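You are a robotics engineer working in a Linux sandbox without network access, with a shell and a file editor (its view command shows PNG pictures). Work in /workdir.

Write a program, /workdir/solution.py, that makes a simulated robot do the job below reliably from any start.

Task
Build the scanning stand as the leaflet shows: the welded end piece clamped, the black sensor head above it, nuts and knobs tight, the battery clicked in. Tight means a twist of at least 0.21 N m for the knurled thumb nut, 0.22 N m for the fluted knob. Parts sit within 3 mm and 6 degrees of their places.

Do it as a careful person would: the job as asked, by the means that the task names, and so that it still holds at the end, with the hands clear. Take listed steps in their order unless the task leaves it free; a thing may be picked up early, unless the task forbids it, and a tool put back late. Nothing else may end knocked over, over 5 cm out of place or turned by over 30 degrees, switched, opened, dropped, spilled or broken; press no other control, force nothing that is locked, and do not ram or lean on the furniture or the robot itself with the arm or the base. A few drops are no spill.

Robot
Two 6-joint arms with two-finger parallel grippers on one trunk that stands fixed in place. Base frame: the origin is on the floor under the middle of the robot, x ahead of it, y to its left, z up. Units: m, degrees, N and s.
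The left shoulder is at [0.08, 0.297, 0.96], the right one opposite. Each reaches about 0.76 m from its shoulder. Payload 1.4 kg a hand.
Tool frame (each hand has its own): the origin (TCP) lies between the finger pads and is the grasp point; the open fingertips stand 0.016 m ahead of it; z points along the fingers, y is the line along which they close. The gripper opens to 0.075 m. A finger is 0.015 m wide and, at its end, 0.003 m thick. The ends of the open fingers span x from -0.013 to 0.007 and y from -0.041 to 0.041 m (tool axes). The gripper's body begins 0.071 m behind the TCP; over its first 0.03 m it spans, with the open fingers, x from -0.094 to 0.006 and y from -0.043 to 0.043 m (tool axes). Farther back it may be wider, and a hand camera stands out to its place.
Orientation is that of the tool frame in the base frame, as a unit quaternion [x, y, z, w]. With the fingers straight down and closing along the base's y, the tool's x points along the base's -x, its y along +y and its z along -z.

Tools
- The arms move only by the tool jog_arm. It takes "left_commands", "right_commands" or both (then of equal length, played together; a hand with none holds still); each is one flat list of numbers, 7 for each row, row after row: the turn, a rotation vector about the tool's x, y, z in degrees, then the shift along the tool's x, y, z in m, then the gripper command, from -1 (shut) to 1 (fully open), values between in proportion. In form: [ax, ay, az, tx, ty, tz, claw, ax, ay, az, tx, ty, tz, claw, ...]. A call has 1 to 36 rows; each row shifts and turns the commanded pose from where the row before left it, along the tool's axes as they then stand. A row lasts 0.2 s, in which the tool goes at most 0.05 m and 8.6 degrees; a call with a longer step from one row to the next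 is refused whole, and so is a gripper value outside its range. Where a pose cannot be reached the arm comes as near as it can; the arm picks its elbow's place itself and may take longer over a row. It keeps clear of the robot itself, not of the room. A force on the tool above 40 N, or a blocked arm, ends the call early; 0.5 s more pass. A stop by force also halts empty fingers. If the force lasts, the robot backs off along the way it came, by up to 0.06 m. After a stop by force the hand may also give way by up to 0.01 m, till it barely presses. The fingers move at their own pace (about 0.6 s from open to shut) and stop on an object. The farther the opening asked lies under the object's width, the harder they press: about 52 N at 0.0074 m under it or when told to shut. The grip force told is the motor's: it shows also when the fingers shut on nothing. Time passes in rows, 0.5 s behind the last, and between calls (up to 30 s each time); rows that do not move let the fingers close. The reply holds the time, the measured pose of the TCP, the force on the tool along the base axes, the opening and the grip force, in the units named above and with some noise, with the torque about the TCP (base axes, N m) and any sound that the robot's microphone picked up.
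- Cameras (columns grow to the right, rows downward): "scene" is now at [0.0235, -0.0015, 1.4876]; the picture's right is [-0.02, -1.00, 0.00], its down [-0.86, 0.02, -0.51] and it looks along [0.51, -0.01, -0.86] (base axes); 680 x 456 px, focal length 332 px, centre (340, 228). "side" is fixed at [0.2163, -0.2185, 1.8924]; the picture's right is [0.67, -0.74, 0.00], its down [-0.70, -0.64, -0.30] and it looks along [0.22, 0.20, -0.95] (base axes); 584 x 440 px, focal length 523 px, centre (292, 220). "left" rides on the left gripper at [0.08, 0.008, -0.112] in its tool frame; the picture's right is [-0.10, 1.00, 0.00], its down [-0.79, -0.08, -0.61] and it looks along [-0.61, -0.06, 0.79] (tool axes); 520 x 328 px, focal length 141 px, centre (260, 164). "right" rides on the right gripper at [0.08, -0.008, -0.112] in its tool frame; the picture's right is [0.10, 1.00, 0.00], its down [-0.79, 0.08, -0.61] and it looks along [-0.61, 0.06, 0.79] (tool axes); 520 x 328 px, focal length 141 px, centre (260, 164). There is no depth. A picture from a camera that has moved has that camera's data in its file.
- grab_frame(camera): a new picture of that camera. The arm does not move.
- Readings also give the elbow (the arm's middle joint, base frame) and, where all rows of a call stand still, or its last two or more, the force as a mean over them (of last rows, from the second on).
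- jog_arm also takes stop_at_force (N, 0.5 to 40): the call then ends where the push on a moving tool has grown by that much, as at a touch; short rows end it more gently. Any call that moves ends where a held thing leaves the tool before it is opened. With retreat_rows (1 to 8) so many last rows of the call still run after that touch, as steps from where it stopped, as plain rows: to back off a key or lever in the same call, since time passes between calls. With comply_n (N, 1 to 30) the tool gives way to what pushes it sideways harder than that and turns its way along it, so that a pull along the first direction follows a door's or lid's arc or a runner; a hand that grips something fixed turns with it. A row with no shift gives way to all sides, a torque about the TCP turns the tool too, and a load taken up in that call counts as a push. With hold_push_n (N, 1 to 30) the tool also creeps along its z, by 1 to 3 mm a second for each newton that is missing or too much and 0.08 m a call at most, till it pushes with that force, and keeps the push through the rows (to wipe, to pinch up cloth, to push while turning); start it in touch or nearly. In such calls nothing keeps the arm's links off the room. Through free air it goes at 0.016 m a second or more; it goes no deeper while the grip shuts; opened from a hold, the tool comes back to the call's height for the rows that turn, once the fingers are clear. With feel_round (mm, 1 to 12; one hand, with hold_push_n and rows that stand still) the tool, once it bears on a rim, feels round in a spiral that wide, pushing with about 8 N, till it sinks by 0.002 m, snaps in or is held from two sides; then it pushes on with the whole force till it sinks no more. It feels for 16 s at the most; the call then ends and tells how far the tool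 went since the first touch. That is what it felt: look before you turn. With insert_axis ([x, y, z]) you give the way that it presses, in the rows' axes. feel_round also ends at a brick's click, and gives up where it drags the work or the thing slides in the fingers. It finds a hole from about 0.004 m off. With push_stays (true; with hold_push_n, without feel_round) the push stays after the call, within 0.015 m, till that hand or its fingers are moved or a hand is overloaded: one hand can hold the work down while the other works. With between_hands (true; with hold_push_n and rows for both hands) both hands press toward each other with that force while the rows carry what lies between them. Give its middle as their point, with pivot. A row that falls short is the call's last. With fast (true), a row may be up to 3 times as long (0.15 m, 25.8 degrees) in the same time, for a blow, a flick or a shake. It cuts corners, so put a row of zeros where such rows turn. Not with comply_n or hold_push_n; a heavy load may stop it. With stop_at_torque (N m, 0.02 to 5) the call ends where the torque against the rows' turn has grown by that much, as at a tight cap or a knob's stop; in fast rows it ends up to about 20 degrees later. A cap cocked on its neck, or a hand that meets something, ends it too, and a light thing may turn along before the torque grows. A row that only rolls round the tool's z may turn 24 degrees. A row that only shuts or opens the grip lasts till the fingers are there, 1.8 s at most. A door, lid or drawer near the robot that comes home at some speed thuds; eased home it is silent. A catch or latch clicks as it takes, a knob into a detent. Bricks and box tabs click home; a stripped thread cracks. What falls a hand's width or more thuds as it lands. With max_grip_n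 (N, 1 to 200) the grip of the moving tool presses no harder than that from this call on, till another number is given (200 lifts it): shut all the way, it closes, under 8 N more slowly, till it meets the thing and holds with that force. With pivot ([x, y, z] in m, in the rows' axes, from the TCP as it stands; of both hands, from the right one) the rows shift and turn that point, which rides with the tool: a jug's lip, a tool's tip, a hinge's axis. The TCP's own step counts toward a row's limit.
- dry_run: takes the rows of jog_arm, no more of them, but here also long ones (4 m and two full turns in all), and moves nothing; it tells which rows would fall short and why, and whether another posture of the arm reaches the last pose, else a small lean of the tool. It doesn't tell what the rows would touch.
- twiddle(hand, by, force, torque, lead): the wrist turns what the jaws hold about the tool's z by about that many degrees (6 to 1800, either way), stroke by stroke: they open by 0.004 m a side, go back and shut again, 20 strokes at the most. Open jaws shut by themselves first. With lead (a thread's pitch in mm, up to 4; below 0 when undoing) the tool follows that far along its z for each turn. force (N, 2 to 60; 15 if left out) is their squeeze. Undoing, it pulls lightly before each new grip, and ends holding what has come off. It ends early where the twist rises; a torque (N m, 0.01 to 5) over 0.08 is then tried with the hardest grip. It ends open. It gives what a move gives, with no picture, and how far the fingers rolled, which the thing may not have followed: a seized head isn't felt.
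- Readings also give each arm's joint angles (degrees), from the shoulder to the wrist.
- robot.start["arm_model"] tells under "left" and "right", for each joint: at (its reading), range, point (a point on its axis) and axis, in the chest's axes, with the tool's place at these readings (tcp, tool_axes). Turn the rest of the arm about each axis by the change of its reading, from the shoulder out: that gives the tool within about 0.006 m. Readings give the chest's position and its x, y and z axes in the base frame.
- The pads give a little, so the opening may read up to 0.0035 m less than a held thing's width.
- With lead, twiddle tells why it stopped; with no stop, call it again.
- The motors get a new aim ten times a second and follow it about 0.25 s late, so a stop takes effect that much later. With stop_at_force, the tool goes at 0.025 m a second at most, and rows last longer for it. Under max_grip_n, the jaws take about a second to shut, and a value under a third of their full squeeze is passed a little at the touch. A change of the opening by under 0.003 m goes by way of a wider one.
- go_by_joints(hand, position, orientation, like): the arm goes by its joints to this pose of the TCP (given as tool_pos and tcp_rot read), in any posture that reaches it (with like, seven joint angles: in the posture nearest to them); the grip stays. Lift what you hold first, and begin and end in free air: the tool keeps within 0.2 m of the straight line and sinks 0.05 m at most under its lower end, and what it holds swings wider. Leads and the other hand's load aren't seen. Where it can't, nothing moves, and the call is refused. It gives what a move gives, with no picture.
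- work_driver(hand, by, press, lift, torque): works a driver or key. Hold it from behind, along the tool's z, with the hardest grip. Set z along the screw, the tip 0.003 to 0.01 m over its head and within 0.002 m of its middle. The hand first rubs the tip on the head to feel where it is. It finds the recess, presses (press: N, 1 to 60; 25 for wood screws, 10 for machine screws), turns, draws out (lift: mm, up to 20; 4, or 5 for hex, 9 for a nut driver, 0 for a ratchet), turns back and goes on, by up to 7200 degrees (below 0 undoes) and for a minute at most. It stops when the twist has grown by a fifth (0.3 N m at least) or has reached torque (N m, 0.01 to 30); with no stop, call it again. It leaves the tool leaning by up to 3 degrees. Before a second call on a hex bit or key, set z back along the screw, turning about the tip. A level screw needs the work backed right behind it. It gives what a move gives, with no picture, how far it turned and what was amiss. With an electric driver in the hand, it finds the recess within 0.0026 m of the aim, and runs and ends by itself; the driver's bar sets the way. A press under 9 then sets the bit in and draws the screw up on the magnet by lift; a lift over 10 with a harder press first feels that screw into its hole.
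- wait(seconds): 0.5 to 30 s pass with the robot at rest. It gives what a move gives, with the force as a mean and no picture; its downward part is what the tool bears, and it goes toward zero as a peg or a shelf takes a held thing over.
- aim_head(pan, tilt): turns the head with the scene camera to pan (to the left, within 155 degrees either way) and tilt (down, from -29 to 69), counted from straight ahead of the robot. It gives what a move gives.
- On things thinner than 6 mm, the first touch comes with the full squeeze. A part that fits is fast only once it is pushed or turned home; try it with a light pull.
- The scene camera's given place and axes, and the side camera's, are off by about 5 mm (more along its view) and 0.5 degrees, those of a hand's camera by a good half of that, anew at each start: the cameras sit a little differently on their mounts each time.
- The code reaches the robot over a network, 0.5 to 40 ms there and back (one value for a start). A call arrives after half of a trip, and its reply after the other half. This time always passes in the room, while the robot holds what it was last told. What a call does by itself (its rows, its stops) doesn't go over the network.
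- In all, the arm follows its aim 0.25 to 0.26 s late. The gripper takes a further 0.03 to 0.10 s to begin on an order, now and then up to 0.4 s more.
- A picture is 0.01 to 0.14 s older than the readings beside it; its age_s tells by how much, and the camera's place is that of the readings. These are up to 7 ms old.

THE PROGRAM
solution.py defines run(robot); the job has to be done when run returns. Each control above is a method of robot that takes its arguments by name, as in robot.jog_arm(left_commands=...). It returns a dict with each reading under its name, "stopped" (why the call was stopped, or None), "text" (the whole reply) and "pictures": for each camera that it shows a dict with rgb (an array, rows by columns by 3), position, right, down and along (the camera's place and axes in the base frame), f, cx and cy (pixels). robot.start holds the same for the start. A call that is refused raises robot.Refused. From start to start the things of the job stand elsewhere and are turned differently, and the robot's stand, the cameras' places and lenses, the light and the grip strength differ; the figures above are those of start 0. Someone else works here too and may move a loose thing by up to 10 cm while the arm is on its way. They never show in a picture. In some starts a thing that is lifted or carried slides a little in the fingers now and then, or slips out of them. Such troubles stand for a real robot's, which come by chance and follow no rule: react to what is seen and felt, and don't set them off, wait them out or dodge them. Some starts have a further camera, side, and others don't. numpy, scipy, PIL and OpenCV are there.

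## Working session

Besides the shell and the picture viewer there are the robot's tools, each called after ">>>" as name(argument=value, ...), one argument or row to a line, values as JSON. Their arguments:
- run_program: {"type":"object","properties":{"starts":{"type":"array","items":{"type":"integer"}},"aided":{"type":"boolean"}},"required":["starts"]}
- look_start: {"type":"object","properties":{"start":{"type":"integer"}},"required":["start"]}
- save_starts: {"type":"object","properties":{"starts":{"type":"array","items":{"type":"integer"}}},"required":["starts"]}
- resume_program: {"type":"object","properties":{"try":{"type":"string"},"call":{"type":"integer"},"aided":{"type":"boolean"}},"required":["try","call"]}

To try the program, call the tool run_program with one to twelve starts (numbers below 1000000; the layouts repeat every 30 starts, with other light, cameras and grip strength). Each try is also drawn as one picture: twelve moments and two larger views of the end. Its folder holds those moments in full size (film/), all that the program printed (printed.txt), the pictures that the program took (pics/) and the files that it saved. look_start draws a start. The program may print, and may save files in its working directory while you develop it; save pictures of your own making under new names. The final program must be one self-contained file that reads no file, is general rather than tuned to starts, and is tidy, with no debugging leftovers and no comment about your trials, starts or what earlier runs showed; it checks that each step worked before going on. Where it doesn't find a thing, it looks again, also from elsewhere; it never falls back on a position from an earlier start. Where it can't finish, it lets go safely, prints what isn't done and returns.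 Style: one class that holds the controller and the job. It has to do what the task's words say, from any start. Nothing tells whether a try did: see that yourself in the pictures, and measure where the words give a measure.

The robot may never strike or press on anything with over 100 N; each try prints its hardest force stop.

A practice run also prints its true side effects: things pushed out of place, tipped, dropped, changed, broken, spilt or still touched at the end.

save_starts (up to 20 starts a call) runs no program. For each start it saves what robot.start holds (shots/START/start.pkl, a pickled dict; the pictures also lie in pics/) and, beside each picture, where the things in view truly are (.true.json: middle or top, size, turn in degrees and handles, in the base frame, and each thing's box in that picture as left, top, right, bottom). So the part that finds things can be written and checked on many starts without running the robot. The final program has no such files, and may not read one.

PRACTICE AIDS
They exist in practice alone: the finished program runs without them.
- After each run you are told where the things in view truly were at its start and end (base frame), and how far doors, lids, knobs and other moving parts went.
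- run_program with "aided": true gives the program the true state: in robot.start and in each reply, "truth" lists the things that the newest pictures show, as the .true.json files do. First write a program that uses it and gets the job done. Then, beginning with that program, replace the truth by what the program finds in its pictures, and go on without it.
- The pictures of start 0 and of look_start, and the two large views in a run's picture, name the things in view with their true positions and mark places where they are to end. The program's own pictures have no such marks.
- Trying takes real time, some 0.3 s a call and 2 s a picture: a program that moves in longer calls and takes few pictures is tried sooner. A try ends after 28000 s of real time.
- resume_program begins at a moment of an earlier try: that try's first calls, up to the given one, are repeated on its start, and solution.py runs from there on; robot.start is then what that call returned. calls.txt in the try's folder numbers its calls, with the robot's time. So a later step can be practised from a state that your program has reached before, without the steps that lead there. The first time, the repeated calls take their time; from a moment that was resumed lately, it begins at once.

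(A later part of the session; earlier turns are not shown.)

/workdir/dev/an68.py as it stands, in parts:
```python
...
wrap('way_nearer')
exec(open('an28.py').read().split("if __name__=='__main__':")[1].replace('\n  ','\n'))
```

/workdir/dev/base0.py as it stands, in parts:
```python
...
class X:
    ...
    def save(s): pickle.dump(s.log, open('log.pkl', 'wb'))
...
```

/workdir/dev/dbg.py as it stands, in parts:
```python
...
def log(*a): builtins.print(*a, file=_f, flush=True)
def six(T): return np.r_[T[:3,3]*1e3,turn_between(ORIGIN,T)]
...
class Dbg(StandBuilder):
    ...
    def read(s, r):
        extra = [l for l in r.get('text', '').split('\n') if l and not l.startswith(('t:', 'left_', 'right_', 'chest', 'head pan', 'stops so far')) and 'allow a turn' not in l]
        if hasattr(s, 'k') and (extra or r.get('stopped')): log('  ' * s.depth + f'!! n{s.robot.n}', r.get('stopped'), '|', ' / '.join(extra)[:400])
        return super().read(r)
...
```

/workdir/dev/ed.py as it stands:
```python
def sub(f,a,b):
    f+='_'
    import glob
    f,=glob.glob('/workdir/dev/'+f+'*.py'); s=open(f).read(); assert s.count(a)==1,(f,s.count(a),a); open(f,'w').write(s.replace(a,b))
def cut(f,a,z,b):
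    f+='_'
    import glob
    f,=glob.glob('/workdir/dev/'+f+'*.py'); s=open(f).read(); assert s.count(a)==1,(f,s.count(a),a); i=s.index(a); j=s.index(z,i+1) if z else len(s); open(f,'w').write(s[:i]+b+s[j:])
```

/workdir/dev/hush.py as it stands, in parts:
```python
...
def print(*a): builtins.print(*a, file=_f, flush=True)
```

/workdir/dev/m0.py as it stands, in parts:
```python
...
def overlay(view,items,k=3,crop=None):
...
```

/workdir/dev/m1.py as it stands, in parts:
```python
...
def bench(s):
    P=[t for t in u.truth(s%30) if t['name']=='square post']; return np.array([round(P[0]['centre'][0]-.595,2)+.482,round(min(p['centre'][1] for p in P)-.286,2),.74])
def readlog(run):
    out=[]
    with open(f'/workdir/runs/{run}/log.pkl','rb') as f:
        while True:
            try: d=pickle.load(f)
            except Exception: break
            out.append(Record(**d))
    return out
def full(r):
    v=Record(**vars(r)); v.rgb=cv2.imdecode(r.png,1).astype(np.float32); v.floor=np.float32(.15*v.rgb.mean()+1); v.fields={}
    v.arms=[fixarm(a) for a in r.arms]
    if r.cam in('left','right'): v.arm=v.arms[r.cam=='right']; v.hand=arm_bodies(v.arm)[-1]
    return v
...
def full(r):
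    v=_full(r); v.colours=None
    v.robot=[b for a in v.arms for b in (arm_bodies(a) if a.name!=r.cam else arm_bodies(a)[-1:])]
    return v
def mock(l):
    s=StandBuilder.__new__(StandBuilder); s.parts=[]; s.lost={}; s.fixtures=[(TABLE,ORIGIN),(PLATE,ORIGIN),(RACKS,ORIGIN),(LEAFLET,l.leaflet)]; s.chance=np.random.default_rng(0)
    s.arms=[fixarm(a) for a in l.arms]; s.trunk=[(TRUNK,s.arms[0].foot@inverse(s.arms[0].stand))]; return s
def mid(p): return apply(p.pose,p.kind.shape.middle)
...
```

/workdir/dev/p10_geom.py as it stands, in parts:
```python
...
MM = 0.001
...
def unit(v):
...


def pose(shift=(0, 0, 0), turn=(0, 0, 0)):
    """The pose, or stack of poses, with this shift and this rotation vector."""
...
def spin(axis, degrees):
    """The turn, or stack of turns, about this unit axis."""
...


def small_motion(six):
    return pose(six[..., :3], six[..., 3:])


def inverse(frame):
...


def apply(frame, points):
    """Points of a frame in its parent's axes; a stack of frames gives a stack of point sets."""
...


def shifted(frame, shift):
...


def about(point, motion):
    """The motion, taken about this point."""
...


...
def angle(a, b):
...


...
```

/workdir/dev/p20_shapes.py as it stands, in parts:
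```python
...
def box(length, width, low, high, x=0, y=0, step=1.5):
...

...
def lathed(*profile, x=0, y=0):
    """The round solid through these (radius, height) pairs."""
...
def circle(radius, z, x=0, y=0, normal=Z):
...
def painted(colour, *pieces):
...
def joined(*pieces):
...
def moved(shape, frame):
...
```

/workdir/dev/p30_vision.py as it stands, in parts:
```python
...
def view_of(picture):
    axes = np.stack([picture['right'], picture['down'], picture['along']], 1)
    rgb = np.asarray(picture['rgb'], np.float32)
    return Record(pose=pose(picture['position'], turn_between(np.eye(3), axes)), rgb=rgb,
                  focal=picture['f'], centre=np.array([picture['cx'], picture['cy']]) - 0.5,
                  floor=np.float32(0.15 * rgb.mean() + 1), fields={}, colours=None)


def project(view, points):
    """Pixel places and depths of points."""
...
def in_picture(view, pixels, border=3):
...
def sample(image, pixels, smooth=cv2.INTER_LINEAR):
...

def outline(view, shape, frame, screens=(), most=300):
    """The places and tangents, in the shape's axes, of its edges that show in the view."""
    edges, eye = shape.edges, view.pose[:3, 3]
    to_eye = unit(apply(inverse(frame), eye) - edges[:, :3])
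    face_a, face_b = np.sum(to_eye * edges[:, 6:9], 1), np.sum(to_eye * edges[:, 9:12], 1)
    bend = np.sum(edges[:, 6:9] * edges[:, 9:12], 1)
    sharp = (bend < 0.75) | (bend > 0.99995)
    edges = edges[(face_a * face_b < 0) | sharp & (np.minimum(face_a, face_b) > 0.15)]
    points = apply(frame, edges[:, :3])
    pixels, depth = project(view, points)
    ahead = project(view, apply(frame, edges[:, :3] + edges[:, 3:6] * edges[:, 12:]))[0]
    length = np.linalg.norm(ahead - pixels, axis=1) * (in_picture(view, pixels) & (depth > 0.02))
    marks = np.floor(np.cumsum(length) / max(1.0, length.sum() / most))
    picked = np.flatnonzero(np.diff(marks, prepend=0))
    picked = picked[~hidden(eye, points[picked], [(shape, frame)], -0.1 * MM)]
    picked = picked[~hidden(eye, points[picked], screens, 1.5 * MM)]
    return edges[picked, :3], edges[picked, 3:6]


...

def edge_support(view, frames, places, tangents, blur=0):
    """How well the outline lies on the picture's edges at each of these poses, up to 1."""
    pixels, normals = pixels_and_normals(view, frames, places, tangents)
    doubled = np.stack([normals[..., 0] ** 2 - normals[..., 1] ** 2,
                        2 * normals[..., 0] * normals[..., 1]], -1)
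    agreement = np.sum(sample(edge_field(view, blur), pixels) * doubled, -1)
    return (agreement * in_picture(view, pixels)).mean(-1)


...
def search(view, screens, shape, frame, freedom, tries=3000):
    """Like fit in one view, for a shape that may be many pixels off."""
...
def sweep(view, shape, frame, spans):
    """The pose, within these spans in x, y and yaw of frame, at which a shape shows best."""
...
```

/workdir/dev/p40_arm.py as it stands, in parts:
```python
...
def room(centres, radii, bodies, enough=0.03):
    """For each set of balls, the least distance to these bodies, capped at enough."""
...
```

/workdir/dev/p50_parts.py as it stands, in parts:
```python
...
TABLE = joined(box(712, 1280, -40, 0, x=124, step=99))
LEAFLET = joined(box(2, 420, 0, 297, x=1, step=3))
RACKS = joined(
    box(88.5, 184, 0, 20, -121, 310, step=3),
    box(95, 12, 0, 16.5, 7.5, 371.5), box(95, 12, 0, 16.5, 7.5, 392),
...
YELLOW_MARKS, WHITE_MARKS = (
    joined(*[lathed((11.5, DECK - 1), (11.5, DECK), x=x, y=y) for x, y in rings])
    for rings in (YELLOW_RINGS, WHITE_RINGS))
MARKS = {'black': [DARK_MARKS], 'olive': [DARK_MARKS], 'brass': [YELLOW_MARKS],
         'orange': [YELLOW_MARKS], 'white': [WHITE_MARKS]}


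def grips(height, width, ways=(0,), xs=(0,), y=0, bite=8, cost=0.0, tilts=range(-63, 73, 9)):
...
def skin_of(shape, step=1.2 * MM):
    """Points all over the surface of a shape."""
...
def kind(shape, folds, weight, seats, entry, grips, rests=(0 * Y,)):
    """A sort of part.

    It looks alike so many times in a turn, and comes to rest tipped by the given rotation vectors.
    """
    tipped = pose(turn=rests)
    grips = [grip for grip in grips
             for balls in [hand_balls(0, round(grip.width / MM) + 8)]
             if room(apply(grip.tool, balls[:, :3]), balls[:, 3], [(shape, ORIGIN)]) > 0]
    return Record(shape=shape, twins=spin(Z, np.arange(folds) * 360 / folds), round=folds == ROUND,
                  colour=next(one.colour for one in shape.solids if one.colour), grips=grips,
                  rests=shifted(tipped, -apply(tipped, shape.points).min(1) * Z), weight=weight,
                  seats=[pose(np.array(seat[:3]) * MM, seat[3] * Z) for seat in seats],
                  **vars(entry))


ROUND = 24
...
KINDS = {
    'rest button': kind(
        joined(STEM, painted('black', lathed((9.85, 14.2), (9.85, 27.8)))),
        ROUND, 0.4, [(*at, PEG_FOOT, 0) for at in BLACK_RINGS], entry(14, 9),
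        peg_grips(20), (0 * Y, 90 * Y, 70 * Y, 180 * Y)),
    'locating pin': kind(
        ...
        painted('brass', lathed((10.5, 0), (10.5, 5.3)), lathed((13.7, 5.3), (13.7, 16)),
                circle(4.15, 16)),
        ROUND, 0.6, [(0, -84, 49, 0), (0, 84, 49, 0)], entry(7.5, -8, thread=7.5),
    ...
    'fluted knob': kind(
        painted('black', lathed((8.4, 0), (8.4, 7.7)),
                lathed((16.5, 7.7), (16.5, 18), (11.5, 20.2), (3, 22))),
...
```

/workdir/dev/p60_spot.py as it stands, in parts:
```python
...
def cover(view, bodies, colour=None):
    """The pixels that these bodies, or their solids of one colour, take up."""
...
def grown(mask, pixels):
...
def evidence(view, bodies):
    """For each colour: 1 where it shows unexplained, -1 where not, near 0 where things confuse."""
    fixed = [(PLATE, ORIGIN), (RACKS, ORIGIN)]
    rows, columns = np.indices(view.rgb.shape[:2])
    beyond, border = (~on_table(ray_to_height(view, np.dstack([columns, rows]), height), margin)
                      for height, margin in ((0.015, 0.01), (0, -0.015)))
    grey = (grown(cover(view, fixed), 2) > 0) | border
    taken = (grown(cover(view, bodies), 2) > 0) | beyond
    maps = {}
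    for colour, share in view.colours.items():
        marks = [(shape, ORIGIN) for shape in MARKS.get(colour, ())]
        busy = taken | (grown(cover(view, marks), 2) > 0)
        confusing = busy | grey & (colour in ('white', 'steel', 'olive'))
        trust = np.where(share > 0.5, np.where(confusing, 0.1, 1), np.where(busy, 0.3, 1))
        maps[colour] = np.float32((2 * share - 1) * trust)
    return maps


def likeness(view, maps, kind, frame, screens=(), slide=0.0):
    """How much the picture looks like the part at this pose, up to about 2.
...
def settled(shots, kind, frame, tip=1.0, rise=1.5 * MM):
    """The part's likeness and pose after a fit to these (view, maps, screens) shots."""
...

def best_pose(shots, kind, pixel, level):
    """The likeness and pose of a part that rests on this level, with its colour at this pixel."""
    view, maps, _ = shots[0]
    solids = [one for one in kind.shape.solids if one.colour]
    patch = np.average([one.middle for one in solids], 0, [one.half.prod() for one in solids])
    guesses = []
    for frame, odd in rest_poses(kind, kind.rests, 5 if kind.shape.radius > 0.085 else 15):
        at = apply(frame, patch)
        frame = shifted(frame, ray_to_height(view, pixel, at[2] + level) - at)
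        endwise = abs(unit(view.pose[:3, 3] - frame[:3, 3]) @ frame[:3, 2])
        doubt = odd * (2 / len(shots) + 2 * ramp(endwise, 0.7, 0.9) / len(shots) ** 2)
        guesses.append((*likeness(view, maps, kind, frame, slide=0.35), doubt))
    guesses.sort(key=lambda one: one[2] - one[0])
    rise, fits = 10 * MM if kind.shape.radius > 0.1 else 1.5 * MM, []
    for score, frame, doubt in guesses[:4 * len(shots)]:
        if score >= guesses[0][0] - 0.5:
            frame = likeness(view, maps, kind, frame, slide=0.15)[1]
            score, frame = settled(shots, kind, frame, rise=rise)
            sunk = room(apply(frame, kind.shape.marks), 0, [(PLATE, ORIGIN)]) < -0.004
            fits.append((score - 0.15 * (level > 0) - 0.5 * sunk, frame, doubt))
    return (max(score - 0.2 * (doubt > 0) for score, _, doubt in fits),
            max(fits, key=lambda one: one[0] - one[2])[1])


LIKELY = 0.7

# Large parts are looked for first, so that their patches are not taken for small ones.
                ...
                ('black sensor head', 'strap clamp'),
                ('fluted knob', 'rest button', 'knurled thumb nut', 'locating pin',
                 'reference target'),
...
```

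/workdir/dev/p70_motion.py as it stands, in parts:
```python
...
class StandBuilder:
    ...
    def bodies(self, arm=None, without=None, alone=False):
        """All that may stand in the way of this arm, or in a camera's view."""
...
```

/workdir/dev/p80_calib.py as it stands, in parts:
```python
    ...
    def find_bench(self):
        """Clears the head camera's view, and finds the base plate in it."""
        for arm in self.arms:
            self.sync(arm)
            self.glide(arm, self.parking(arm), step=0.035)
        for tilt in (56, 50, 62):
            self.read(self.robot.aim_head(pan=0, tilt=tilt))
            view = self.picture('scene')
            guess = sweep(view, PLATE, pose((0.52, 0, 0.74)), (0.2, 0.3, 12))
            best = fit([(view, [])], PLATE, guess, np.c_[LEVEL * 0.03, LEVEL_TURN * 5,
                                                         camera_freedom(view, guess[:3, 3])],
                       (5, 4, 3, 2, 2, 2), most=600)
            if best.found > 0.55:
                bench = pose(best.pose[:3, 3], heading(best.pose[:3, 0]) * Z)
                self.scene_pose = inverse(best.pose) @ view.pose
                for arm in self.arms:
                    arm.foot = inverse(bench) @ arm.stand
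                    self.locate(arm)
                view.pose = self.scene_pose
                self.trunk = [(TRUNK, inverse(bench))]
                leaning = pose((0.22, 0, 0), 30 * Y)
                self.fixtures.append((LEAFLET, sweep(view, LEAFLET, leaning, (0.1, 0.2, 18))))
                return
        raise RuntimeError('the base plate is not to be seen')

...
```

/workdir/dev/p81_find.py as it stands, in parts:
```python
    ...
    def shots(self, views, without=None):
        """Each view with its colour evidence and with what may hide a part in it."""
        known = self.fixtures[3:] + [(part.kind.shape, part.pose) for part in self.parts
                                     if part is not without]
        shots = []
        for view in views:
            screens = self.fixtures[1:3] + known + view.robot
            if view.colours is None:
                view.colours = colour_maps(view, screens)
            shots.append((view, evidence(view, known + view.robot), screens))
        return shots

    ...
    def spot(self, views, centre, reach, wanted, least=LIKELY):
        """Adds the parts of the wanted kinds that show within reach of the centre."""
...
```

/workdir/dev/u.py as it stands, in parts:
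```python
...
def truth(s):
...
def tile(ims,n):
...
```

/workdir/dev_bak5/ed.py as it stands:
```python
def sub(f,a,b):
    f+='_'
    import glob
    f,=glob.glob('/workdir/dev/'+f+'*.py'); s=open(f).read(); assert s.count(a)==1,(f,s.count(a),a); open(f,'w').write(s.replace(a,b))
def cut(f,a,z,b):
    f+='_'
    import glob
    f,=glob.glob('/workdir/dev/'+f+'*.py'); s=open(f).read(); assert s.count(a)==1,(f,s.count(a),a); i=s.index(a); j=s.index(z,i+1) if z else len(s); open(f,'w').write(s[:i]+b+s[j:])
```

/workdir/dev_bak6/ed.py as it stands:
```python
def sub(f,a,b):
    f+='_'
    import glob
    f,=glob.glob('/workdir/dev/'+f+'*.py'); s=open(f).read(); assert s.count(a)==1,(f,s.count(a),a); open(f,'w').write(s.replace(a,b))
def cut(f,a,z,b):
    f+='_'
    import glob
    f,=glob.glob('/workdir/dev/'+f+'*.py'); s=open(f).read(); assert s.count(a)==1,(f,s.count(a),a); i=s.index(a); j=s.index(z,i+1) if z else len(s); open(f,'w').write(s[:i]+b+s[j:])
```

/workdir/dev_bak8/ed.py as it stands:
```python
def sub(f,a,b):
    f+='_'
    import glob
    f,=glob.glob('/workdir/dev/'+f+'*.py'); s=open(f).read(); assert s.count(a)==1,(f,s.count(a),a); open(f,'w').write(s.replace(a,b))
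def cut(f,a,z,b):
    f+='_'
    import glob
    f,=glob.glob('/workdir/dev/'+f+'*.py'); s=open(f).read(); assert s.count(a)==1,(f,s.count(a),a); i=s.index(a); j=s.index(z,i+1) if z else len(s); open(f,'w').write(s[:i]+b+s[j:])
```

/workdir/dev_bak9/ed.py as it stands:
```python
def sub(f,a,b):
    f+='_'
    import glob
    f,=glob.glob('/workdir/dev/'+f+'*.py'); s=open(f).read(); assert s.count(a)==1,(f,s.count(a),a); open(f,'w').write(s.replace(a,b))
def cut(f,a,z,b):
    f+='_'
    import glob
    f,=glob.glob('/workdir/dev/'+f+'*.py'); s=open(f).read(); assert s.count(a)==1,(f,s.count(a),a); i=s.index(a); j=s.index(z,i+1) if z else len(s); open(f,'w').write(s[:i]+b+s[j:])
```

View /workdir/v/a.png

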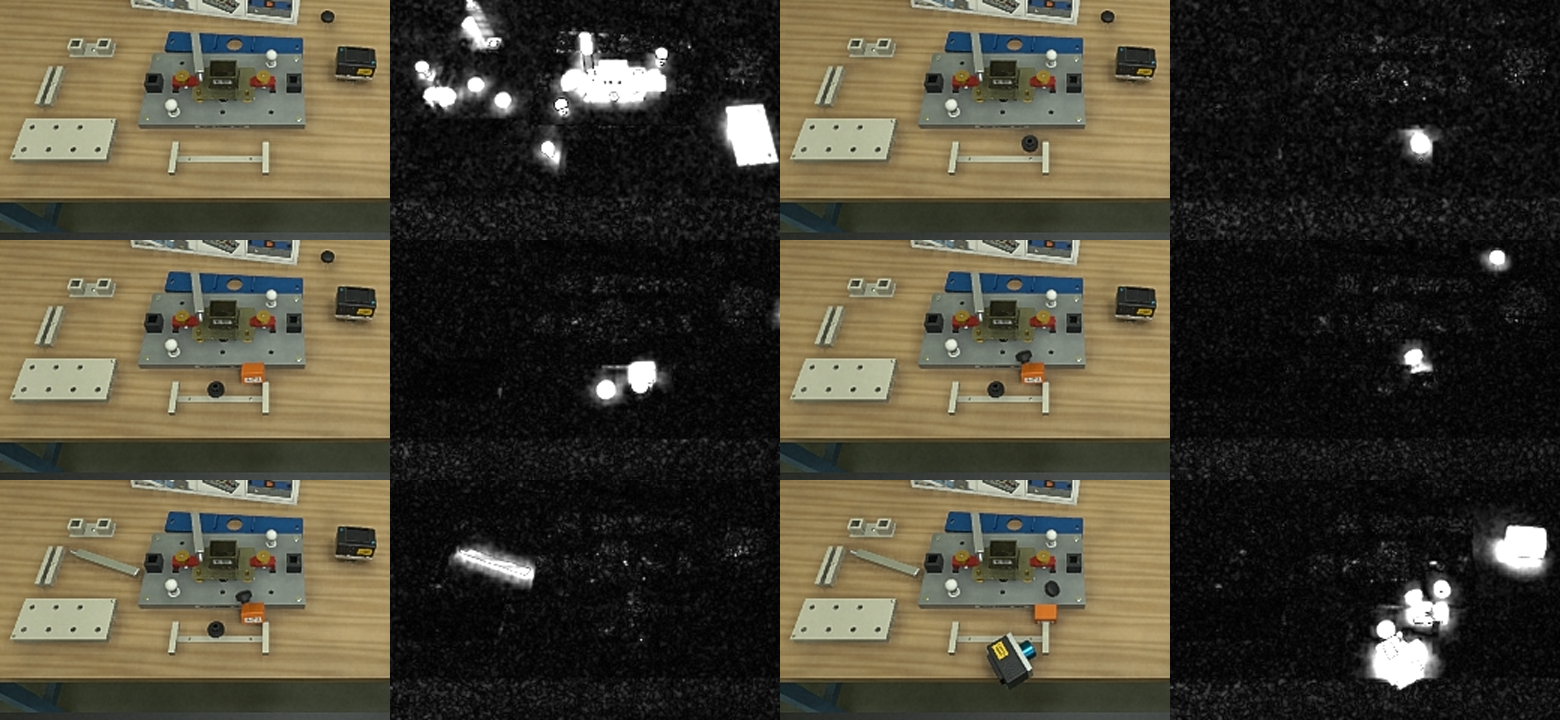

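```bash
cd /workdir/dev; sed -n '/^def room/,$p' p40_arm.py; cat > /tmp/e.py <<'E'
from ed import *
sub('p50',"LEAFLET = joined(box(2, 420, 0, 297, x=1, step=3))\n","LEAFLET = joined(box(2, 420, 0, 297, x=1, step=3))\nLEAFLET_FOOT = joined(moved(box(195, 435, 0, 2, x=97, step=99), spin(Y, -30)))\n")
sub('p80',"""                leaning = pose((0.22, 0, 0), 30 * Y)
                self.fixtures.append((LEAFLET, sweep(view, LEAFLET, leaning, (0.1, 0.2, 18))))
""","""                leaflet = sweep(view, LEAFLET, pose(0.22 * X, 30 * Y), (0.1, 0.2, 18))
                self.fixtures[3:] = (LEAFLET, leaflet), (LEAFLET_FOOT, leaflet)
""")
sub('p30',"fields={}, colours=None)","fields={}, colours=None, same=True)")
cut('p30','def outline(',"    points = apply(frame, edges[:, :3])",'''def facing(edges, eye):
    """Which of these edges make a line as seen from the eye."""
    to_eye = unit(eye - edges[:, :3])
    face_a, face_b = np.sum(to_eye * edges[:, 6:9], -1), np.sum(to_eye * edges[:, 9:12], -1)
    bend = np.sum(edges[:, 6:9] * edges[:, 9:12], 1)
    sharp = (bend < 0.75) | (bend > 0.99995)
    return (face_a * face_b < 0) | sharp & (np.minimum(face_a, face_b) > 0.15)


def outline(view, shape, frame, screens=(), most=300):
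    """The places and tangents, in the shape's axes, of its edges that show in the view."""
    eye = view.pose[:3, 3]
    edges = shape.edges[facing(shape.edges, apply(inverse(frame), eye))]
''')
sub('p30',"def edge_support(view, frames, places, tangents, blur=0):","def edge_support(view, frames, places, tangents, blur=0, weights=None):")
sub('p30',"    return (agreement * in_picture(view, pixels)).mean(-1)","    return np.average(agreement * in_picture(view, pixels), -1, weights)")
sub('p60',"""    grey = (grown(cover(view, fixed), 2) > 0) | border
    taken = (grown(cover(view, bodies), 2) > 0) | beyond
""","""    grey = ((grown(cover(view, fixed), 2) > 0) | border) & view.same
    taken = (grown(cover(view, bodies), 2) & view.same | grown(cover(view, view.robot), 2)) > 0
""")
sub('p60',"busy = taken | (grown","busy = taken | beyond | (grown")
sub('p60',"(colour in ('white', 'steel', 'olive'))","(colour in GREYS)")
sub('p50',"""'white': [WHITE_MARKS]}
""","""'white': [WHITE_MARKS]}
GREYS = ('white', 'steel', 'olive')
""")
sub('p81',"evidence(view, known + view.robot)","evidence(view, known)")
sub('p60',"LIKELY = 0.7\n",'''def propped_pose(shots, kind, middle, bodies):
    """The likeness and pose of a part that leans anyhow on these bodies, near this middle."""
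    shape, chance = kind.shape, np.random.default_rng(0)
    edges = chance.permutation(shape.edges)[:300]
    skin = chance.permutation(skin_of(shape, shape.radius / 20))[:150]
    frames = pose(chance.normal(middle, 0.012 + shape.radius / 10, (4000, 3)),
                  Rotation.random(4000, chance).as_rotvec(degrees=True)) @ pose(-shape.middle)
    for blur in (6, 5, 4, 3, 3, 2, 2, 1, 1):
        spare = room(apply(frames, skin), 0, bodies)
        scores = -20 * len(shots) * (np.abs(spare) - 0.003).clip(0, None)
        for view, maps, _ in shots:
            shown = facing(edges, apply(inverse(frames), view.pose[:3, 3])[:, None]) + 1e-3
            colour = cv2.GaussianBlur(maps[kind.colour], (0, 0), blur / 2)
            scores += (sample(colour, project(view, apply(frames, skin))[0]).mean(1) + (1 + blur)
                       * edge_support(view, frames, edges[:, :3], edges[:, 3:6], blur, shown))
        best = distinct(frames[np.argsort(-scores)], shape, blur * 1.5 * MM, 60)
        nudges = chance.normal(size=(25, len(best), 6)) * blur * np.arange(25)[:, None, None] / 16
        levers = np.linalg.norm(np.ptp(shape.points, axis=0) * (1 - np.eye(3)), axis=1) / 2
        nudges *= np.r_[[MM] * 3, np.degrees(MM / levers)]
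        frames = (best @ about(shape.middle, small_motion(nudges))).reshape(-1, 4, 4)
    return max((settled(shots, kind, frame, 12, 6 * MM) for frame in best[:12]),
               key=lambda one: one[0])


def distinct(frames, shape, least, count):
    """The first so many of these poses of a shape that differ by at least this distance."""
    points, kept = apply(frames, shape.marks[::12]), []
    left = np.arange(len(frames))
    while len(left) and len(kept) < count:
        kept.append(left[0])
        left = left[np.abs(points[left] - points[left[0]]).max((1, 2)) > least]
    return frames[kept]


LIKELY = 0.7
''')
E
PYTHONPATH=. python3 /tmp/e.py; sed -i 's/v=_full(r); v.colours=None/v=_full(r); v.colours=None; v.same=True/; s/(LEAFLET,l.leaflet)\]/(LEAFLET,l.leaflet),(LEAFLET_FOOT,l.leaflet)]/' m1.py
cat > an73.py <<'E'
exec(open('m1.py').read())
np.set_printoptions(precision=0)
L=readlog('036_start64'); M=readlog('039_start64')
def same(a,b):
    lg=lambda v:np.log(cv2.GaussianBlur(v.rgb,(0,0),.7)+v.floor)
    return np.abs(lg(a)-lg(b)).max(2)<.08
ims=[]; prev=full(L[86]); extra=[]
for k,name in zip((0,9,18,27,36,45),('square post','fluted knob','battery','fluted knob','square post','black sensor head')):
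    v=full(M[k]); v.same=same(v,prev); prev=v
    s=mock(M[k]); s.parts=[Record(name=n,kind=KINDS[n],pose=p,seat=q,score=3,berthed=q is not None) for n,p,q in M[k].parts]+extra
    if k==0: v.same|=grown(cover(v,[(p.kind.shape,p.pose) for p in s.parts if p.seat is not None]),3)>0
    n=len(s.parts); s.spot([v],.1*X,.64,[name],least=.25); hints=s.parts[n:]; s.parts=s.parts[:n]
    print(name,'true',[(np.array(t['centre'])-bench(64))*1e3 for t in M[k].truth if t['name']==name],'hints',[(mid(h)*1e3,round(h.score-.5,2)) for h in hints])
    c=mid(hints[0]) if hints else np.array([.08,.062,.03])
    for j in (1,3):
        V=[full(M[k+j]),full(M[k+j+1])]; t=time.time()
        sc,F=propped_pose(s.shots(V+[v]),KINDS[name],c,s.bodies(alone=True)); t=time.time()-t
        s.spot(V,c,.06,[name],least=.3); r=s.parts[n:]; s.parts=s.parts[:n]
        print('  propped %.2f close %.2f'%(sc,settled(s.shots(V),KINDS[name],F)[0]),apply(F,KINDS[name].shape.middle)*1e3,'tilt %.0f'%angle(F[:3,2],Z),'%.1fs'%t,'| rest',[(mid(h)*1e3,round(angle(h.pose[:3,2],Z)),round(h.score-1,2)) for h in r])
        ims+=[overlay(w,[(KINDS[name].shape,F,[])],3 if 'post' in name or 'head' in name else 5,(apply(F,KINDS[name].shape.middle),95)) for w in V]
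    extra.append(Record(name=name,kind=KINDS[name],pose=F,seat=None,score=3,berthed=False))
u.save('a',u.tile(ims,8))
E
OMP_NUM_THREADS=1 python3 an73.py
```

```text
def room(centres, radii, bodies, enough=0.03):
    """For each set of balls, the least distance to these bodies, capped at enough."""
    points = centres.reshape(-1, 3)
    radii = np.broadcast_to(radii, centres.shape[:-1]).ravel()
    free = np.full(len(points), enough)
    for shape, frame in bodies:
        corners = apply(frame, shape.points)
        near = np.arange(len(points))
        for k in (2, 1, 0):
            at, margin = points[near, k], radii[near] + enough
            near = near[(at > corners[:, k].min() - margin) & (at < corners[:, k].max() + margin)]
        local = apply(inverse(frame), points[near])
        for one in shape.solids if len(near) else ():
            off = local - one.middle
            over = np.abs(off) - one.half
            if one.round:
                over = np.c_[np.hypot(off[:, 0], off[:, 1]) - one.half[0], over[:, 2]]
            distance = np.linalg.norm(over.clip(0, None), axis=1) + over.max(1).clip(None, 0)
            free[near] = np.minimum(free[near], distance - radii[near])
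    return free.reshape(centres.shape[:-1]).min(-1)


square post true [array([-106.,  514.,   86.]), array([ 68.,  62.,  40.])] hints [(array([  15.,   47.,  108.]), np.float64(0.72))]
  propped 0.63 close 0.63 [ 52.  59.  45.] tilt 106 10.0s | rest []
  propped 0.47 close 0.44 [ 37.  55.  49.] tilt 103 10.2s | rest []
fluted knob true [] hints [(array([-128.,  -58.,   11.]), np.float64(1.95))]
  propped 1.74 close 1.72 [-126.  -58.   11.] tilt 179 12.0s | rest [(array([-125.,  -57.,    9.]), 1, np.float64(1.6))]
  propped 1.75 close 1.74 [-126.  -58.   11.] tilt 179 11.2s | rest [(array([-126.,  -58.,    7.]), 1, np.float64(1.87))]
battery true [] hints [(array([-105.,  -63.,   14.]), np.float64(1.55))]
  propped 0.58 close 0.00 [-106.  -63.   28.] tilt 64 13.6s | rest []
  propped 1.15 close 1.14 [-109.  -64.   20.] tilt 27 14.9s | rest [(array([-111.,  -71.,   14.]), 0, np.float64(0.52))]
fluted knob true [] hints [(array([-142.,    8.,   11.]), np.float64(1.83))]
  propped 1.10 close 0.86 [-139.    8.   12.] tilt 173 12.3s | rest [(array([-137.,   10.,   10.]), 1, np.float64(0.88))]
  propped 0.89 close 0.46 [-137.   10.    5.] tilt 173 12.3s | rest []
square post true [array([  19.,  269.,    9.]), array([ 68.,  62.,  40.])] hints [(array([  20.,  272.,    9.]), np.float64(1.29))]
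  propped 1.15 close 1.11 [  19.  271.    9.] tilt 90 9.8s | rest [(array([  19.,  270.,    9.]), 90, np.float64(1.33))]
  propped 1.15 close 0.91 [  21.  269.   12.] tilt 91 9.7s | rest [(array([  18.,  269.,    9.]), 90, np.float64(1.34))]
black sensor head true [array([-205.,  -31.,   26.])] hints [(array([-219.,  -23.,   40.]), np.float64(1.14))]
  propped 1.00 close 0.78 [-205.  -31.   26.] tilt 92 11.0s | rest [(array([-206.,  -20.,   40.]), 178, np.float64(0.32))]
  propped 0.99 close 0.97 [-213.  -18.   30.] tilt 175 10.3s | rest [(array([-198.,  -26.,   26.]), 91, np.float64(0.66))]
```

View /workdir/v/a.png

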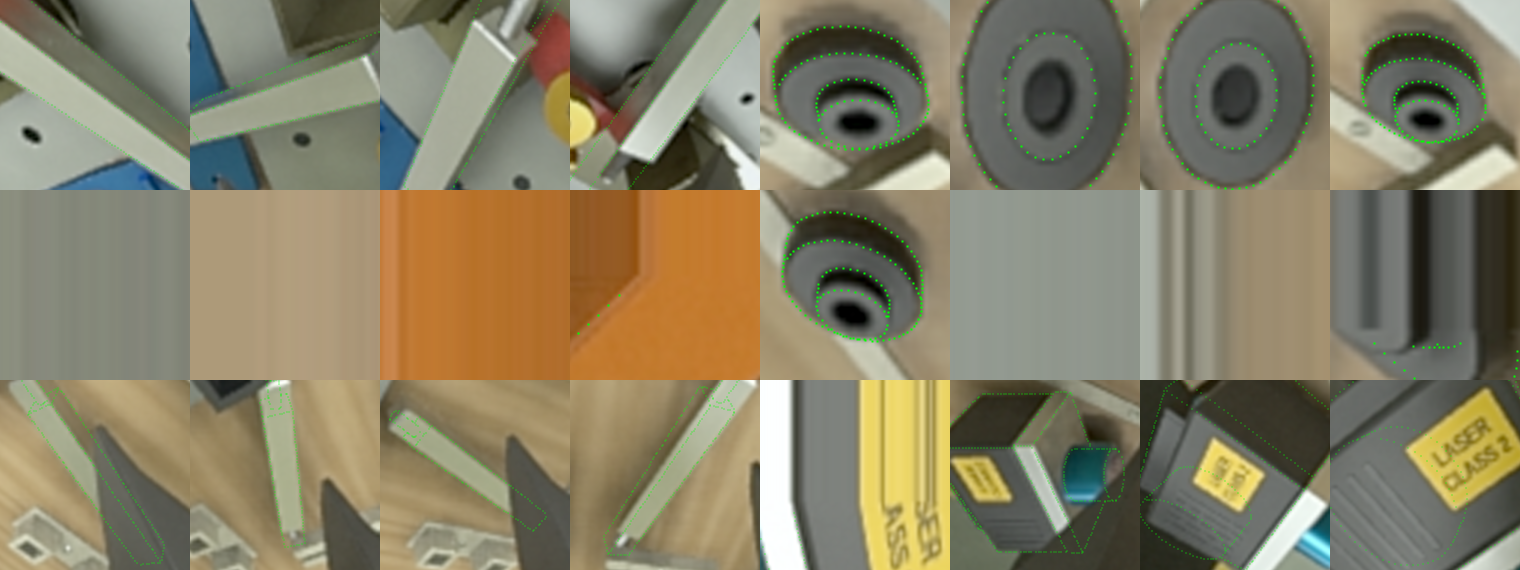

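```bash
cd /workdir/dev; cat an70.py; python3 an70.py | cut -c1-170; python3 -c "
import u; print(u.truth(0)[0])"; cat an65.py
```

```text
from m1 import *
import re,os
for f in sorted(glob.glob('/workdir/runs/0[123]*/out.txt')):
    T=open(f).read().split('\n'); run=f.split('/')[3]; L=None
    for i,l in enumerate(T):
        m=re.search(r"RAISED.*the (.*) slipped out",l)
        if not m: continue
        k=next((int(re.search(r'#(\d+)',x)[1]) for x in T[i:] if 'scene#' in x),None)
        if k is None or not os.path.exists(f[:-7]+'log.pkl'): print(run,m[1],'no scene'); continue
        L=L or readlog(run); s=int(run.split('start')[1]); w=m[1].split()[-1]
        k0=next(int(re.search(r'#(\d+)',x)[1]) for x in T[i::-1] if 'look#' in x)
        now=[t for t in L[k].truth if w in t['name'] and all(np.abs(np.subtract(t['centre'],o['centre'])).max()>.003 for o in L[k0].truth)]
        j=next((j for j in range(i,len(T)) if 'measured '+m[1] in T[j]),None)
        print(run,k,w,[(np.round((np.array(t['centre'])-bench(s))*1e3).astype(int).tolist(),t.get('tilt')) for t in now],j and (sum('look#' in x for x in T[i:j]),T[j].split('true-mine')[-1].split('yaw')[0][-24:]))
028_start9 36 bridge [([-51, -10, 55], 9)] (2, ' [-0.1  0.4  0.1] ')
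030_start10 92 pin [([-74, 82, 30], 90)] None
030_start13 44 button [([230, 366, 10], 90)] (2, ' [-0.4 -0.7  0.8] ')
031_start30 208 nut [([226, 427, 8], 0)] (4, ' [ 0.5 -0.6 -0.9] ')
031_start35 40 button [([-12, 456, 10], 90)] (6, ' [-0.3 -0.9 -0.4] ')
031_start35 98 piece [([54, -280, 21], 0)] (2, ' [-0.0  0.4 -0.6] ')
031_start35 105 piece [] (2, ' [-0.0 -0.1 -0.1] ')
031_start48 124 clamp [] (2, ' [-0.4  0.1 -0.2] ')
031_start48 182 nut [([-201, 162, 8], 0)] (2, ' [-0.1 -0.2 -0.3] ')
036_start60 38 button [([8, 220, 9], 70)] (2, ' [ 0.2 -0.8  0.2] ')
036_start64 86 piece [([-100, -285, 21], 0)] (2, ' [-0.0  0.5 -0.5] ')
036_start64 192 post [([68, 62, 40], 74)] (14, ' [-244.3  231.4   28.3] ')
{'name': 'black sensor head', 'centre': [0.333, -0.239, 0.78], 'size': [0.08, 0.05, 0.081], 'yaw': 9.0, 'tilt': 0, 'foot_top_z': [0.74, 0.821], 'box': [15, 118, 90, 161]}
# replays the inspections of these runs
exec(open('m1.py').read())
import re
np.set_printoptions(precision=1)
def one(run):
    T=open(run+'/out.txt').read().split('\n'); run=run.split('/')[-1]; L=readlog(run); B=bench(int(run.split('t')[-1])); out=[]
    for i,l in enumerate(T):
        m=re.match(r' *inspect n\d+ t\d+ (.*)',l)
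        if not m or not re.search(sys.argv[1],m[1]) or 'look#' not in T[i+2] or 'look#' not in T[i+1]: continue
        ks=[int(re.search(r'look#(\d+)',x)[1]) for x in T[i+1:i+3]]; name=m[1]
        s=mock(L[ks[1]]); s.lost={}; s.parts=[Record(name=n,kind=KINDS[n],pose=F,seat=st,score=1,berthed=False) for n,F,st in L[ks[1]].parts]
        V=[full(L[k]) for k in ks]; s.close_views=lambda *a: V
        P=[p for p in s.loose(name)]
        if not P: continue
        p=min(P,key=lambda p:sum(angle(mid(p)-v.pose[:3,3],v.pose[:3,2]-.3*v.pose[:3,1]) for v in V))
        c=[np.array(t['centre'])-B for k in ks for t in L[k].truth if t['name']==name]
        if not c: continue
        c=min(c,key=lambda c:np.linalg.norm(c-mid(p)))
        if np.linalg.norm(c-mid(p))>.03: continue
        try: p=s.inspect(p); e=(c-mid(p))*1e3
        except Exception as x: e=np.full(3,99.)
        out.append((name,run,ks,e))
    return out
from multiprocessing import Pool
R=sum(Pool(2).map(one,sorted(sum([glob.glob(f'/workdir/runs/{a}*') for a in sys.argv[2:]],[]))),[])
for n in KINDS:
    E=np.array([r[3] for r in R if r[0]==n and r[3][0]<99])
    if len(E): print(n,len(E),np.median(E,0),E.std(0))
for r in R:
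    if np.linalg.norm(r[3])>4.5: print(*r)
```

```bash
cd /workdir/dev; cat > /tmp/e.py <<'E'
from ed import *
cut('p60','def propped_pose(','def distinct(','''def propped_pose(shots, kind, middle, bodies):
    """The likeness and pose of a part that leans anyhow on these bodies, near this middle."""
    shape, chance = kind.shape, np.random.default_rng(0)
    edges, size = chance.permutation(shape.edges)[:250], np.ptp(shape.points, axis=0)
    skin = chance.permutation(skin_of(shape, shape.radius / 20))[:120]
    spread = np.r_[np.maximum(size / 40, MM), 0.1 / np.linalg.norm(size * (1 - np.eye(3)), axis=1)]
    flips = pose(turn=180 * np.eye(12, 3))
    frames = pose(chance.normal(middle, 0.012 + shape.radius / 10, (3000, 3)),
                  Rotation.random(3000, chance).as_rotvec(degrees=True)) @ pose(-shape.middle)
    for blur in (6, 5, 4, 3, 3, 2, 2, 2, 1, 1, 1):
        spare = room(apply(frames, skin), 0, bodies)
        scores = -20 * len(shots) * (np.abs(spare) - 0.003).clip(0, None)
        for view, maps, _ in shots:
            shown = facing(edges, apply(inverse(frames), view.pose[:3, 3])[:, None]) + 1e-3
            colour = cv2.GaussianBlur(maps[kind.colour], (0, 0), blur / 2)
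            scores += (sample(colour, project(view, apply(frames, skin))[0]).mean(1) + (1 + blur)
                       * edge_support(view, frames, edges[:, :3], edges[:, 3:6], blur, shown))
        best = distinct(frames[np.argsort(-scores)], shape, blur * 1.5 * MM, 50)
        nudges = chance.normal(0, blur * spread, (24, len(best), 6)) * chance.random((24, 1, 1))
        nudges = about(shape.middle, small_motion(nudges) @ chance.choice(flips, (24, len(best))))
        frames = np.vstack([best, *(best @ nudges)])
    return max((settled(shots, kind, frame, 12, 6 * MM) for frame in best[:16]),
               key=lambda one: one[0])


''')
sub('p50',"painted('black', lathed((8.4, 0), (8.4, 7.7)),","painted('black', lathed((8.4, 0), (8.4, 7.7)), circle(4.2, 0, normal=-Z),")
sub('p50',"circle(4.15, 16)),","circle(4.15, 16), circle(4.15, 0, normal=-Z)),")
E
PYTHONPATH=. python3 /tmp/e.py
cat > an74.py <<'E'
# upright or upside down: total edge support of both
exec(open('m1.py').read())
import re
def detail(shots,kind,F,b):
    out=0
    for v,_,scr in shots:
        e=outline(v,kind.shape,F,scr,2000); sz=kind.shape.radius*v.focal/project(v,F[:3,3])[1]
        if len(e[0]): out+=(edge_support(v,F,*e)-b)*len(e[0])/sz/6
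    return out/len(shots)
def both(s,V,name,c):
    k=KINDS[name]; sh=s.shots(V); o=[]
    for r in (k.rests[0],k.rests[-1]):
        sc,F=max((settled(sh,k,shifted(r,(c-apply(r,k.shape.middle))*(1,1,0)+d)) for d in .002*np.array([0*X,X,-X,Y,-Y])),key=lambda o:o[0])
        o.append([sc,detail(sh,k,F,0),detail(sh,k,F,.1)])
    return np.array(o[1])-o[0]
M=readlog('039_start64')
for ks,c in (((10,11),(-126,-58,0)),((12,13),(-126,-58,0)),((10,13),(-126,-58,0)),((28,),(-138,8,0))):
    s=mock(M[9]); print('down',both(s,[full(M[k]) for k in ks],'fluted knob',np.array(c)*MM))
for name in('fluted knob','knurled thumb nut'):
  R=[]
  for run in sorted(glob.glob('/workdir/runs/036*')):
    T=open(run+'/out.txt').read().split('\n'); L=readlog(run.split('/')[-1])
    for i,l in enumerate(T):
        if 'measured '+name in l and 'look#' in T[i-2]:
            ks=[int(re.search(r'look#(\d+)',x)[1]) for x in T[i-2:i]]; c=np.array(l.split('[')[1].split(']')[0].split(),float)
            if abs(c[2])<3 and abs(c[3:5]).max()<10: R.append(both(mock(L[ks[0]]),[full(L[k]) for k in ks],name,c[:3]*MM))
  print(name,len(R),np.percentile(R,[0,50,90,100],axis=0))
E
OMP_NUM_THREADS=1 python3 an74.py & OMP_NUM_THREADS=1 python3 an73.py | grep -A2 "^square\|^black" | cut -c1-120; wait
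```

```text
down [-0.14  0.39  0.33]
down [-0.09  0.42  0.36]
down [-0.02  0.59  0.50]
down [-0.03  0.55  0.46]
fluted knob 21 [[-0.82 -0.27 -0.34]
 [-0.50 -0.05 -0.11]
 [-0.44  0.03 -0.04]
 [-0.44  0.05 -0.02]]
knurled thumb nut 32 [[-0.68 -0.35 -0.38]
 [-0.46 -0.17 -0.20]
 [-0.33  0.02 -0.04]
 [-0.31  0.15  0.09]]
square post true [array([-106.,  514.,   86.]), array([ 68.,  62.,  40.])] hints [(array([  15.,   47.,  108.]), np.floa
  propped 0.70 close 0.53 [ 89.  68.  39.] tilt 114 10.1s | rest []
  propped 1.03 close 0.98 [ 88.  67.  35.] tilt 106 10.7s | rest []
--
square post true [array([  19.,  269.,    9.]), array([ 68.,  62.,  40.])] hints [(array([  20.,  272.,    9.]), np.floa
  propped 1.15 close 1.12 [  19.  271.    9.] tilt 90 8.5s | rest [(array([  19.,  270.,    9.]), 90, np.float64(1.33))]
  propped 1.16 close 0.93 [  21.  269.   12.] tilt 91 7.6s | rest [(array([  18.,  269.,    9.]), 90, np.float64(1.34))]
black sensor head true [array([-205.,  -31.,   26.])] hints [(array([-219.,  -23.,   40.]), np.float64(1.14))]
  propped 0.61 close 0.40 [-216.  -12.   25.] tilt 84 7.6s | rest [(array([-206.,  -20.,   40.]), 178, np.float64(0.32))
  propped 1.01 close 0.99 [-213.  -18.   30.] tilt 175 6.9s | rest [(array([-198.,  -26.,   26.]), 91, np.float64(0.66))
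```

```bash
cd /workdir/dev; cat > /tmp/e.py <<'E'
from ed import *
sub('p50',"""    return Record(shape=shape, twins=spin(Z, np.arange(folds) * 360 / folds), round=folds == ROUND,
                  colour=next(one.colour for one in shape.solids if one.colour), grips=grips,
""","""    coloured = [one for one in shape.solids if one.colour]
    patch = np.average([one.middle for one in coloured], 0, [one.half.prod() for one in coloured])
    return Record(shape=shape, twins=spin(Z, np.arange(folds) * 360 / folds), round=folds == ROUND,
                  colour=coloured[0].colour, patch=patch, grips=grips,
""")
sub('p60',"""    solids = [one for one in kind.shape.solids if one.colour]
    patch = np.average([one.middle for one in solids], 0, [one.half.prod() for one in solids])
""","")
sub('p60',"at = apply(frame, patch)","at = apply(frame, kind.patch)")
sub('p60','def best_pose(','''def detail(shots, kind, frame):
    """How much edge in all the part explains at this pose; it tells apart poses of like outline."""
    total = 0.0
    for view, _, screens in shots if len(shots) > 1 else ():
        places, tangents = outline(view, kind.shape, frame, screens, 2000)
        if len(places):
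            size = 4 * kind.shape.radius * view.focal / project(view, apply(frame, kind.patch))[1]
            total += (edge_support(view, frame, places, tangents) - 0.1) * len(places) / size
    return total / len(shots)


def best_pose(''')
sub('p60',"max(fits, key=lambda one: one[0] - one[2])[1])","max(fits, key=lambda one: one[0] + detail(shots, kind, one[1]) - one[2])[1])")
sub('p60',"    flips = pose(turn=180 * np.eye(12, 3))\n","")
cut('p60',"        nudges = about(shape.middle, small_motion(nudges) @","def distinct(",'''        frames = np.vstack([best, *(best @ about(shape.middle, small_motion(nudges)))])
    flips = about(kind.patch, pose(turn=Rotation.create_group('O').as_rotvec(degrees=True)))
    for _ in range(2):
        score, frame = max((settled(shots, kind, frame, 12, 6 * MM) for frame in best[:24]),
                           key=lambda one: one[0] + detail(shots, kind, one[1]))
        best = frame @ flips
    return score, frame


''')
sub('p60',"(6, 5, 4, 3, 3, 2, 2, 2, 1, 1, 1)","(6, 5, 4, 3, 3, 2, 2, 2, 1, 1)")
E
PYTHONPATH=. python3 /tmp/e.py; OMP_NUM_THREADS=1 python3 an73.py | cut -c1-120
```

```text
square post true [array([-106.,  514.,   86.]), array([ 68.,  62.,  40.])] hints [(array([  15.,   47.,  108.]), np.floa
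  propped 0.64 close 0.44 [ 70.  61.  58.] tilt 106 12.9s | rest []
  propped 0.59 close 0.34 [ 100.   67.   57.] tilt 133 12.4s | rest []
fluted knob true [] hints [(array([-128.,  -58.,   11.]), np.float64(1.95))]
  propped 1.74 close 1.78 [-126.  -58.   11.] tilt 179 12.5s | rest [(array([-126.,  -58.,   11.]), 180, np.float64(1.6)
  propped 1.77 close 1.79 [-126.  -58.   11.] tilt 179 10.3s | rest [(array([-126.,  -58.,    7.]), 1, np.float64(1.87))
battery true [] hints [(array([-105.,  -63.,   14.]), np.float64(1.55))]
  propped 0.45 close 0.00 [-111.  -65.   41.] tilt 143 9.1s | rest []
  propped 1.30 close 1.16 [-109.  -64.   19.] tilt 159 13.6s | rest [(array([-111.,  -71.,   14.]), 0, np.float64(0.49))
fluted knob true [] hints [(array([-142.,    8.,   11.]), np.float64(1.83))]
  propped 1.10 close 0.87 [-138.    8.   12.] tilt 173 8.6s | rest [(array([-138.,    8.,   12.]), 178, np.float64(0.88)
  propped 0.81 close 0.35 [-139.    9.   11.] tilt 173 8.0s | rest []
square post true [array([  19.,  269.,    9.]), array([ 68.,  62.,  40.])] hints [(array([  20.,  272.,    9.]), np.floa
  propped 1.31 close 1.32 [  24.  283.    9.] tilt 90 12.2s | rest [(array([  19.,  270.,    9.]), 90, np.float64(1.33))
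  propped 1.26 close 1.30 [  23.  281.    9.] tilt 90 12.1s | rest [(array([  18.,  269.,    9.]), 90, np.float64(1.34))
black sensor head true [array([-205.,  -31.,   26.])] hints [(array([-219.,  -23.,   40.]), np.float64(1.14))]
  propped 1.02 close 0.85 [-205.  -31.   26.] tilt 93 11.7s | rest [(array([-206.,  -20.,   40.]), 178, np.float64(0.32)
  propped 1.04 close 1.05 [-203.  -30.   21.] tilt 93 11.7s | rest [(array([-198.,  -26.,   26.]), 91, np.float64(0.66))
```

```bash
cd /workdir/dev; cat > an75.py <<'E'
exec(open('an73.py').read().split('ims=[]')[0])
v=full(M[0]); v.same=same(v,full(L[86])); s=mock(M[0]); s.parts=[Record(name=n,kind=KINDS[n],pose=p,seat=q,score=3,berthed=q is not None) for n,p,q in M[0].parts]
v.same|=grown(cover(v,[(p.kind.shape,p.pose) for p in s.parts if p.seat is not None]),3)>0
k=KINDS['square post']; V=[full(M[j]) for j in (1,2,3,4)]+[v]; sh=s.shots(V)
sc,F=max((settled(sh,k,pose((.068,.062,.04),192*Z)@spin(Y,74)@spin(Z,r)@pose(-k.shape.middle),10,.003) for r in (0,22,45,67)),key=lambda o:o[0])
print(sc,six(F),[round(likeness(a,b,k,F,c)[0],2) for a,b,c in sh],room(apply(F,k.shape.marks),0,s.bodies(alone=True)),detail(sh,k,F))
if __name__=='__main__':
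  ims=[]
  for w,m,_ in sh:
    c=project(w,apply(F,k.shape.middle))[0]; n=70 if w is v else 160
    ims.append(np.vstack([cv2.resize(cv2.getRectSubPix(i,(n,n),tuple(c)),(260,260),interpolation=cv2.INTER_CUBIC) for i in (w.rgb.astype(np.uint8),np.repeat(np.uint8(127+127*m['steel'])[...,None],3,2))]))
  u.save('a',u.tile(ims,5))
E
rm -f /workdir/v/*; OMP_NUM_THREADS=1 python3 an75.py
```

```text
1.106028180030242 [149.  81.  17.  64. -48. -68.] [np.float64(1.11), np.float64(1.09), np.float64(0.95), np.float64(1.13), np.float64(1.24)] -0.0013061697655300433 0.7395806386324645
```

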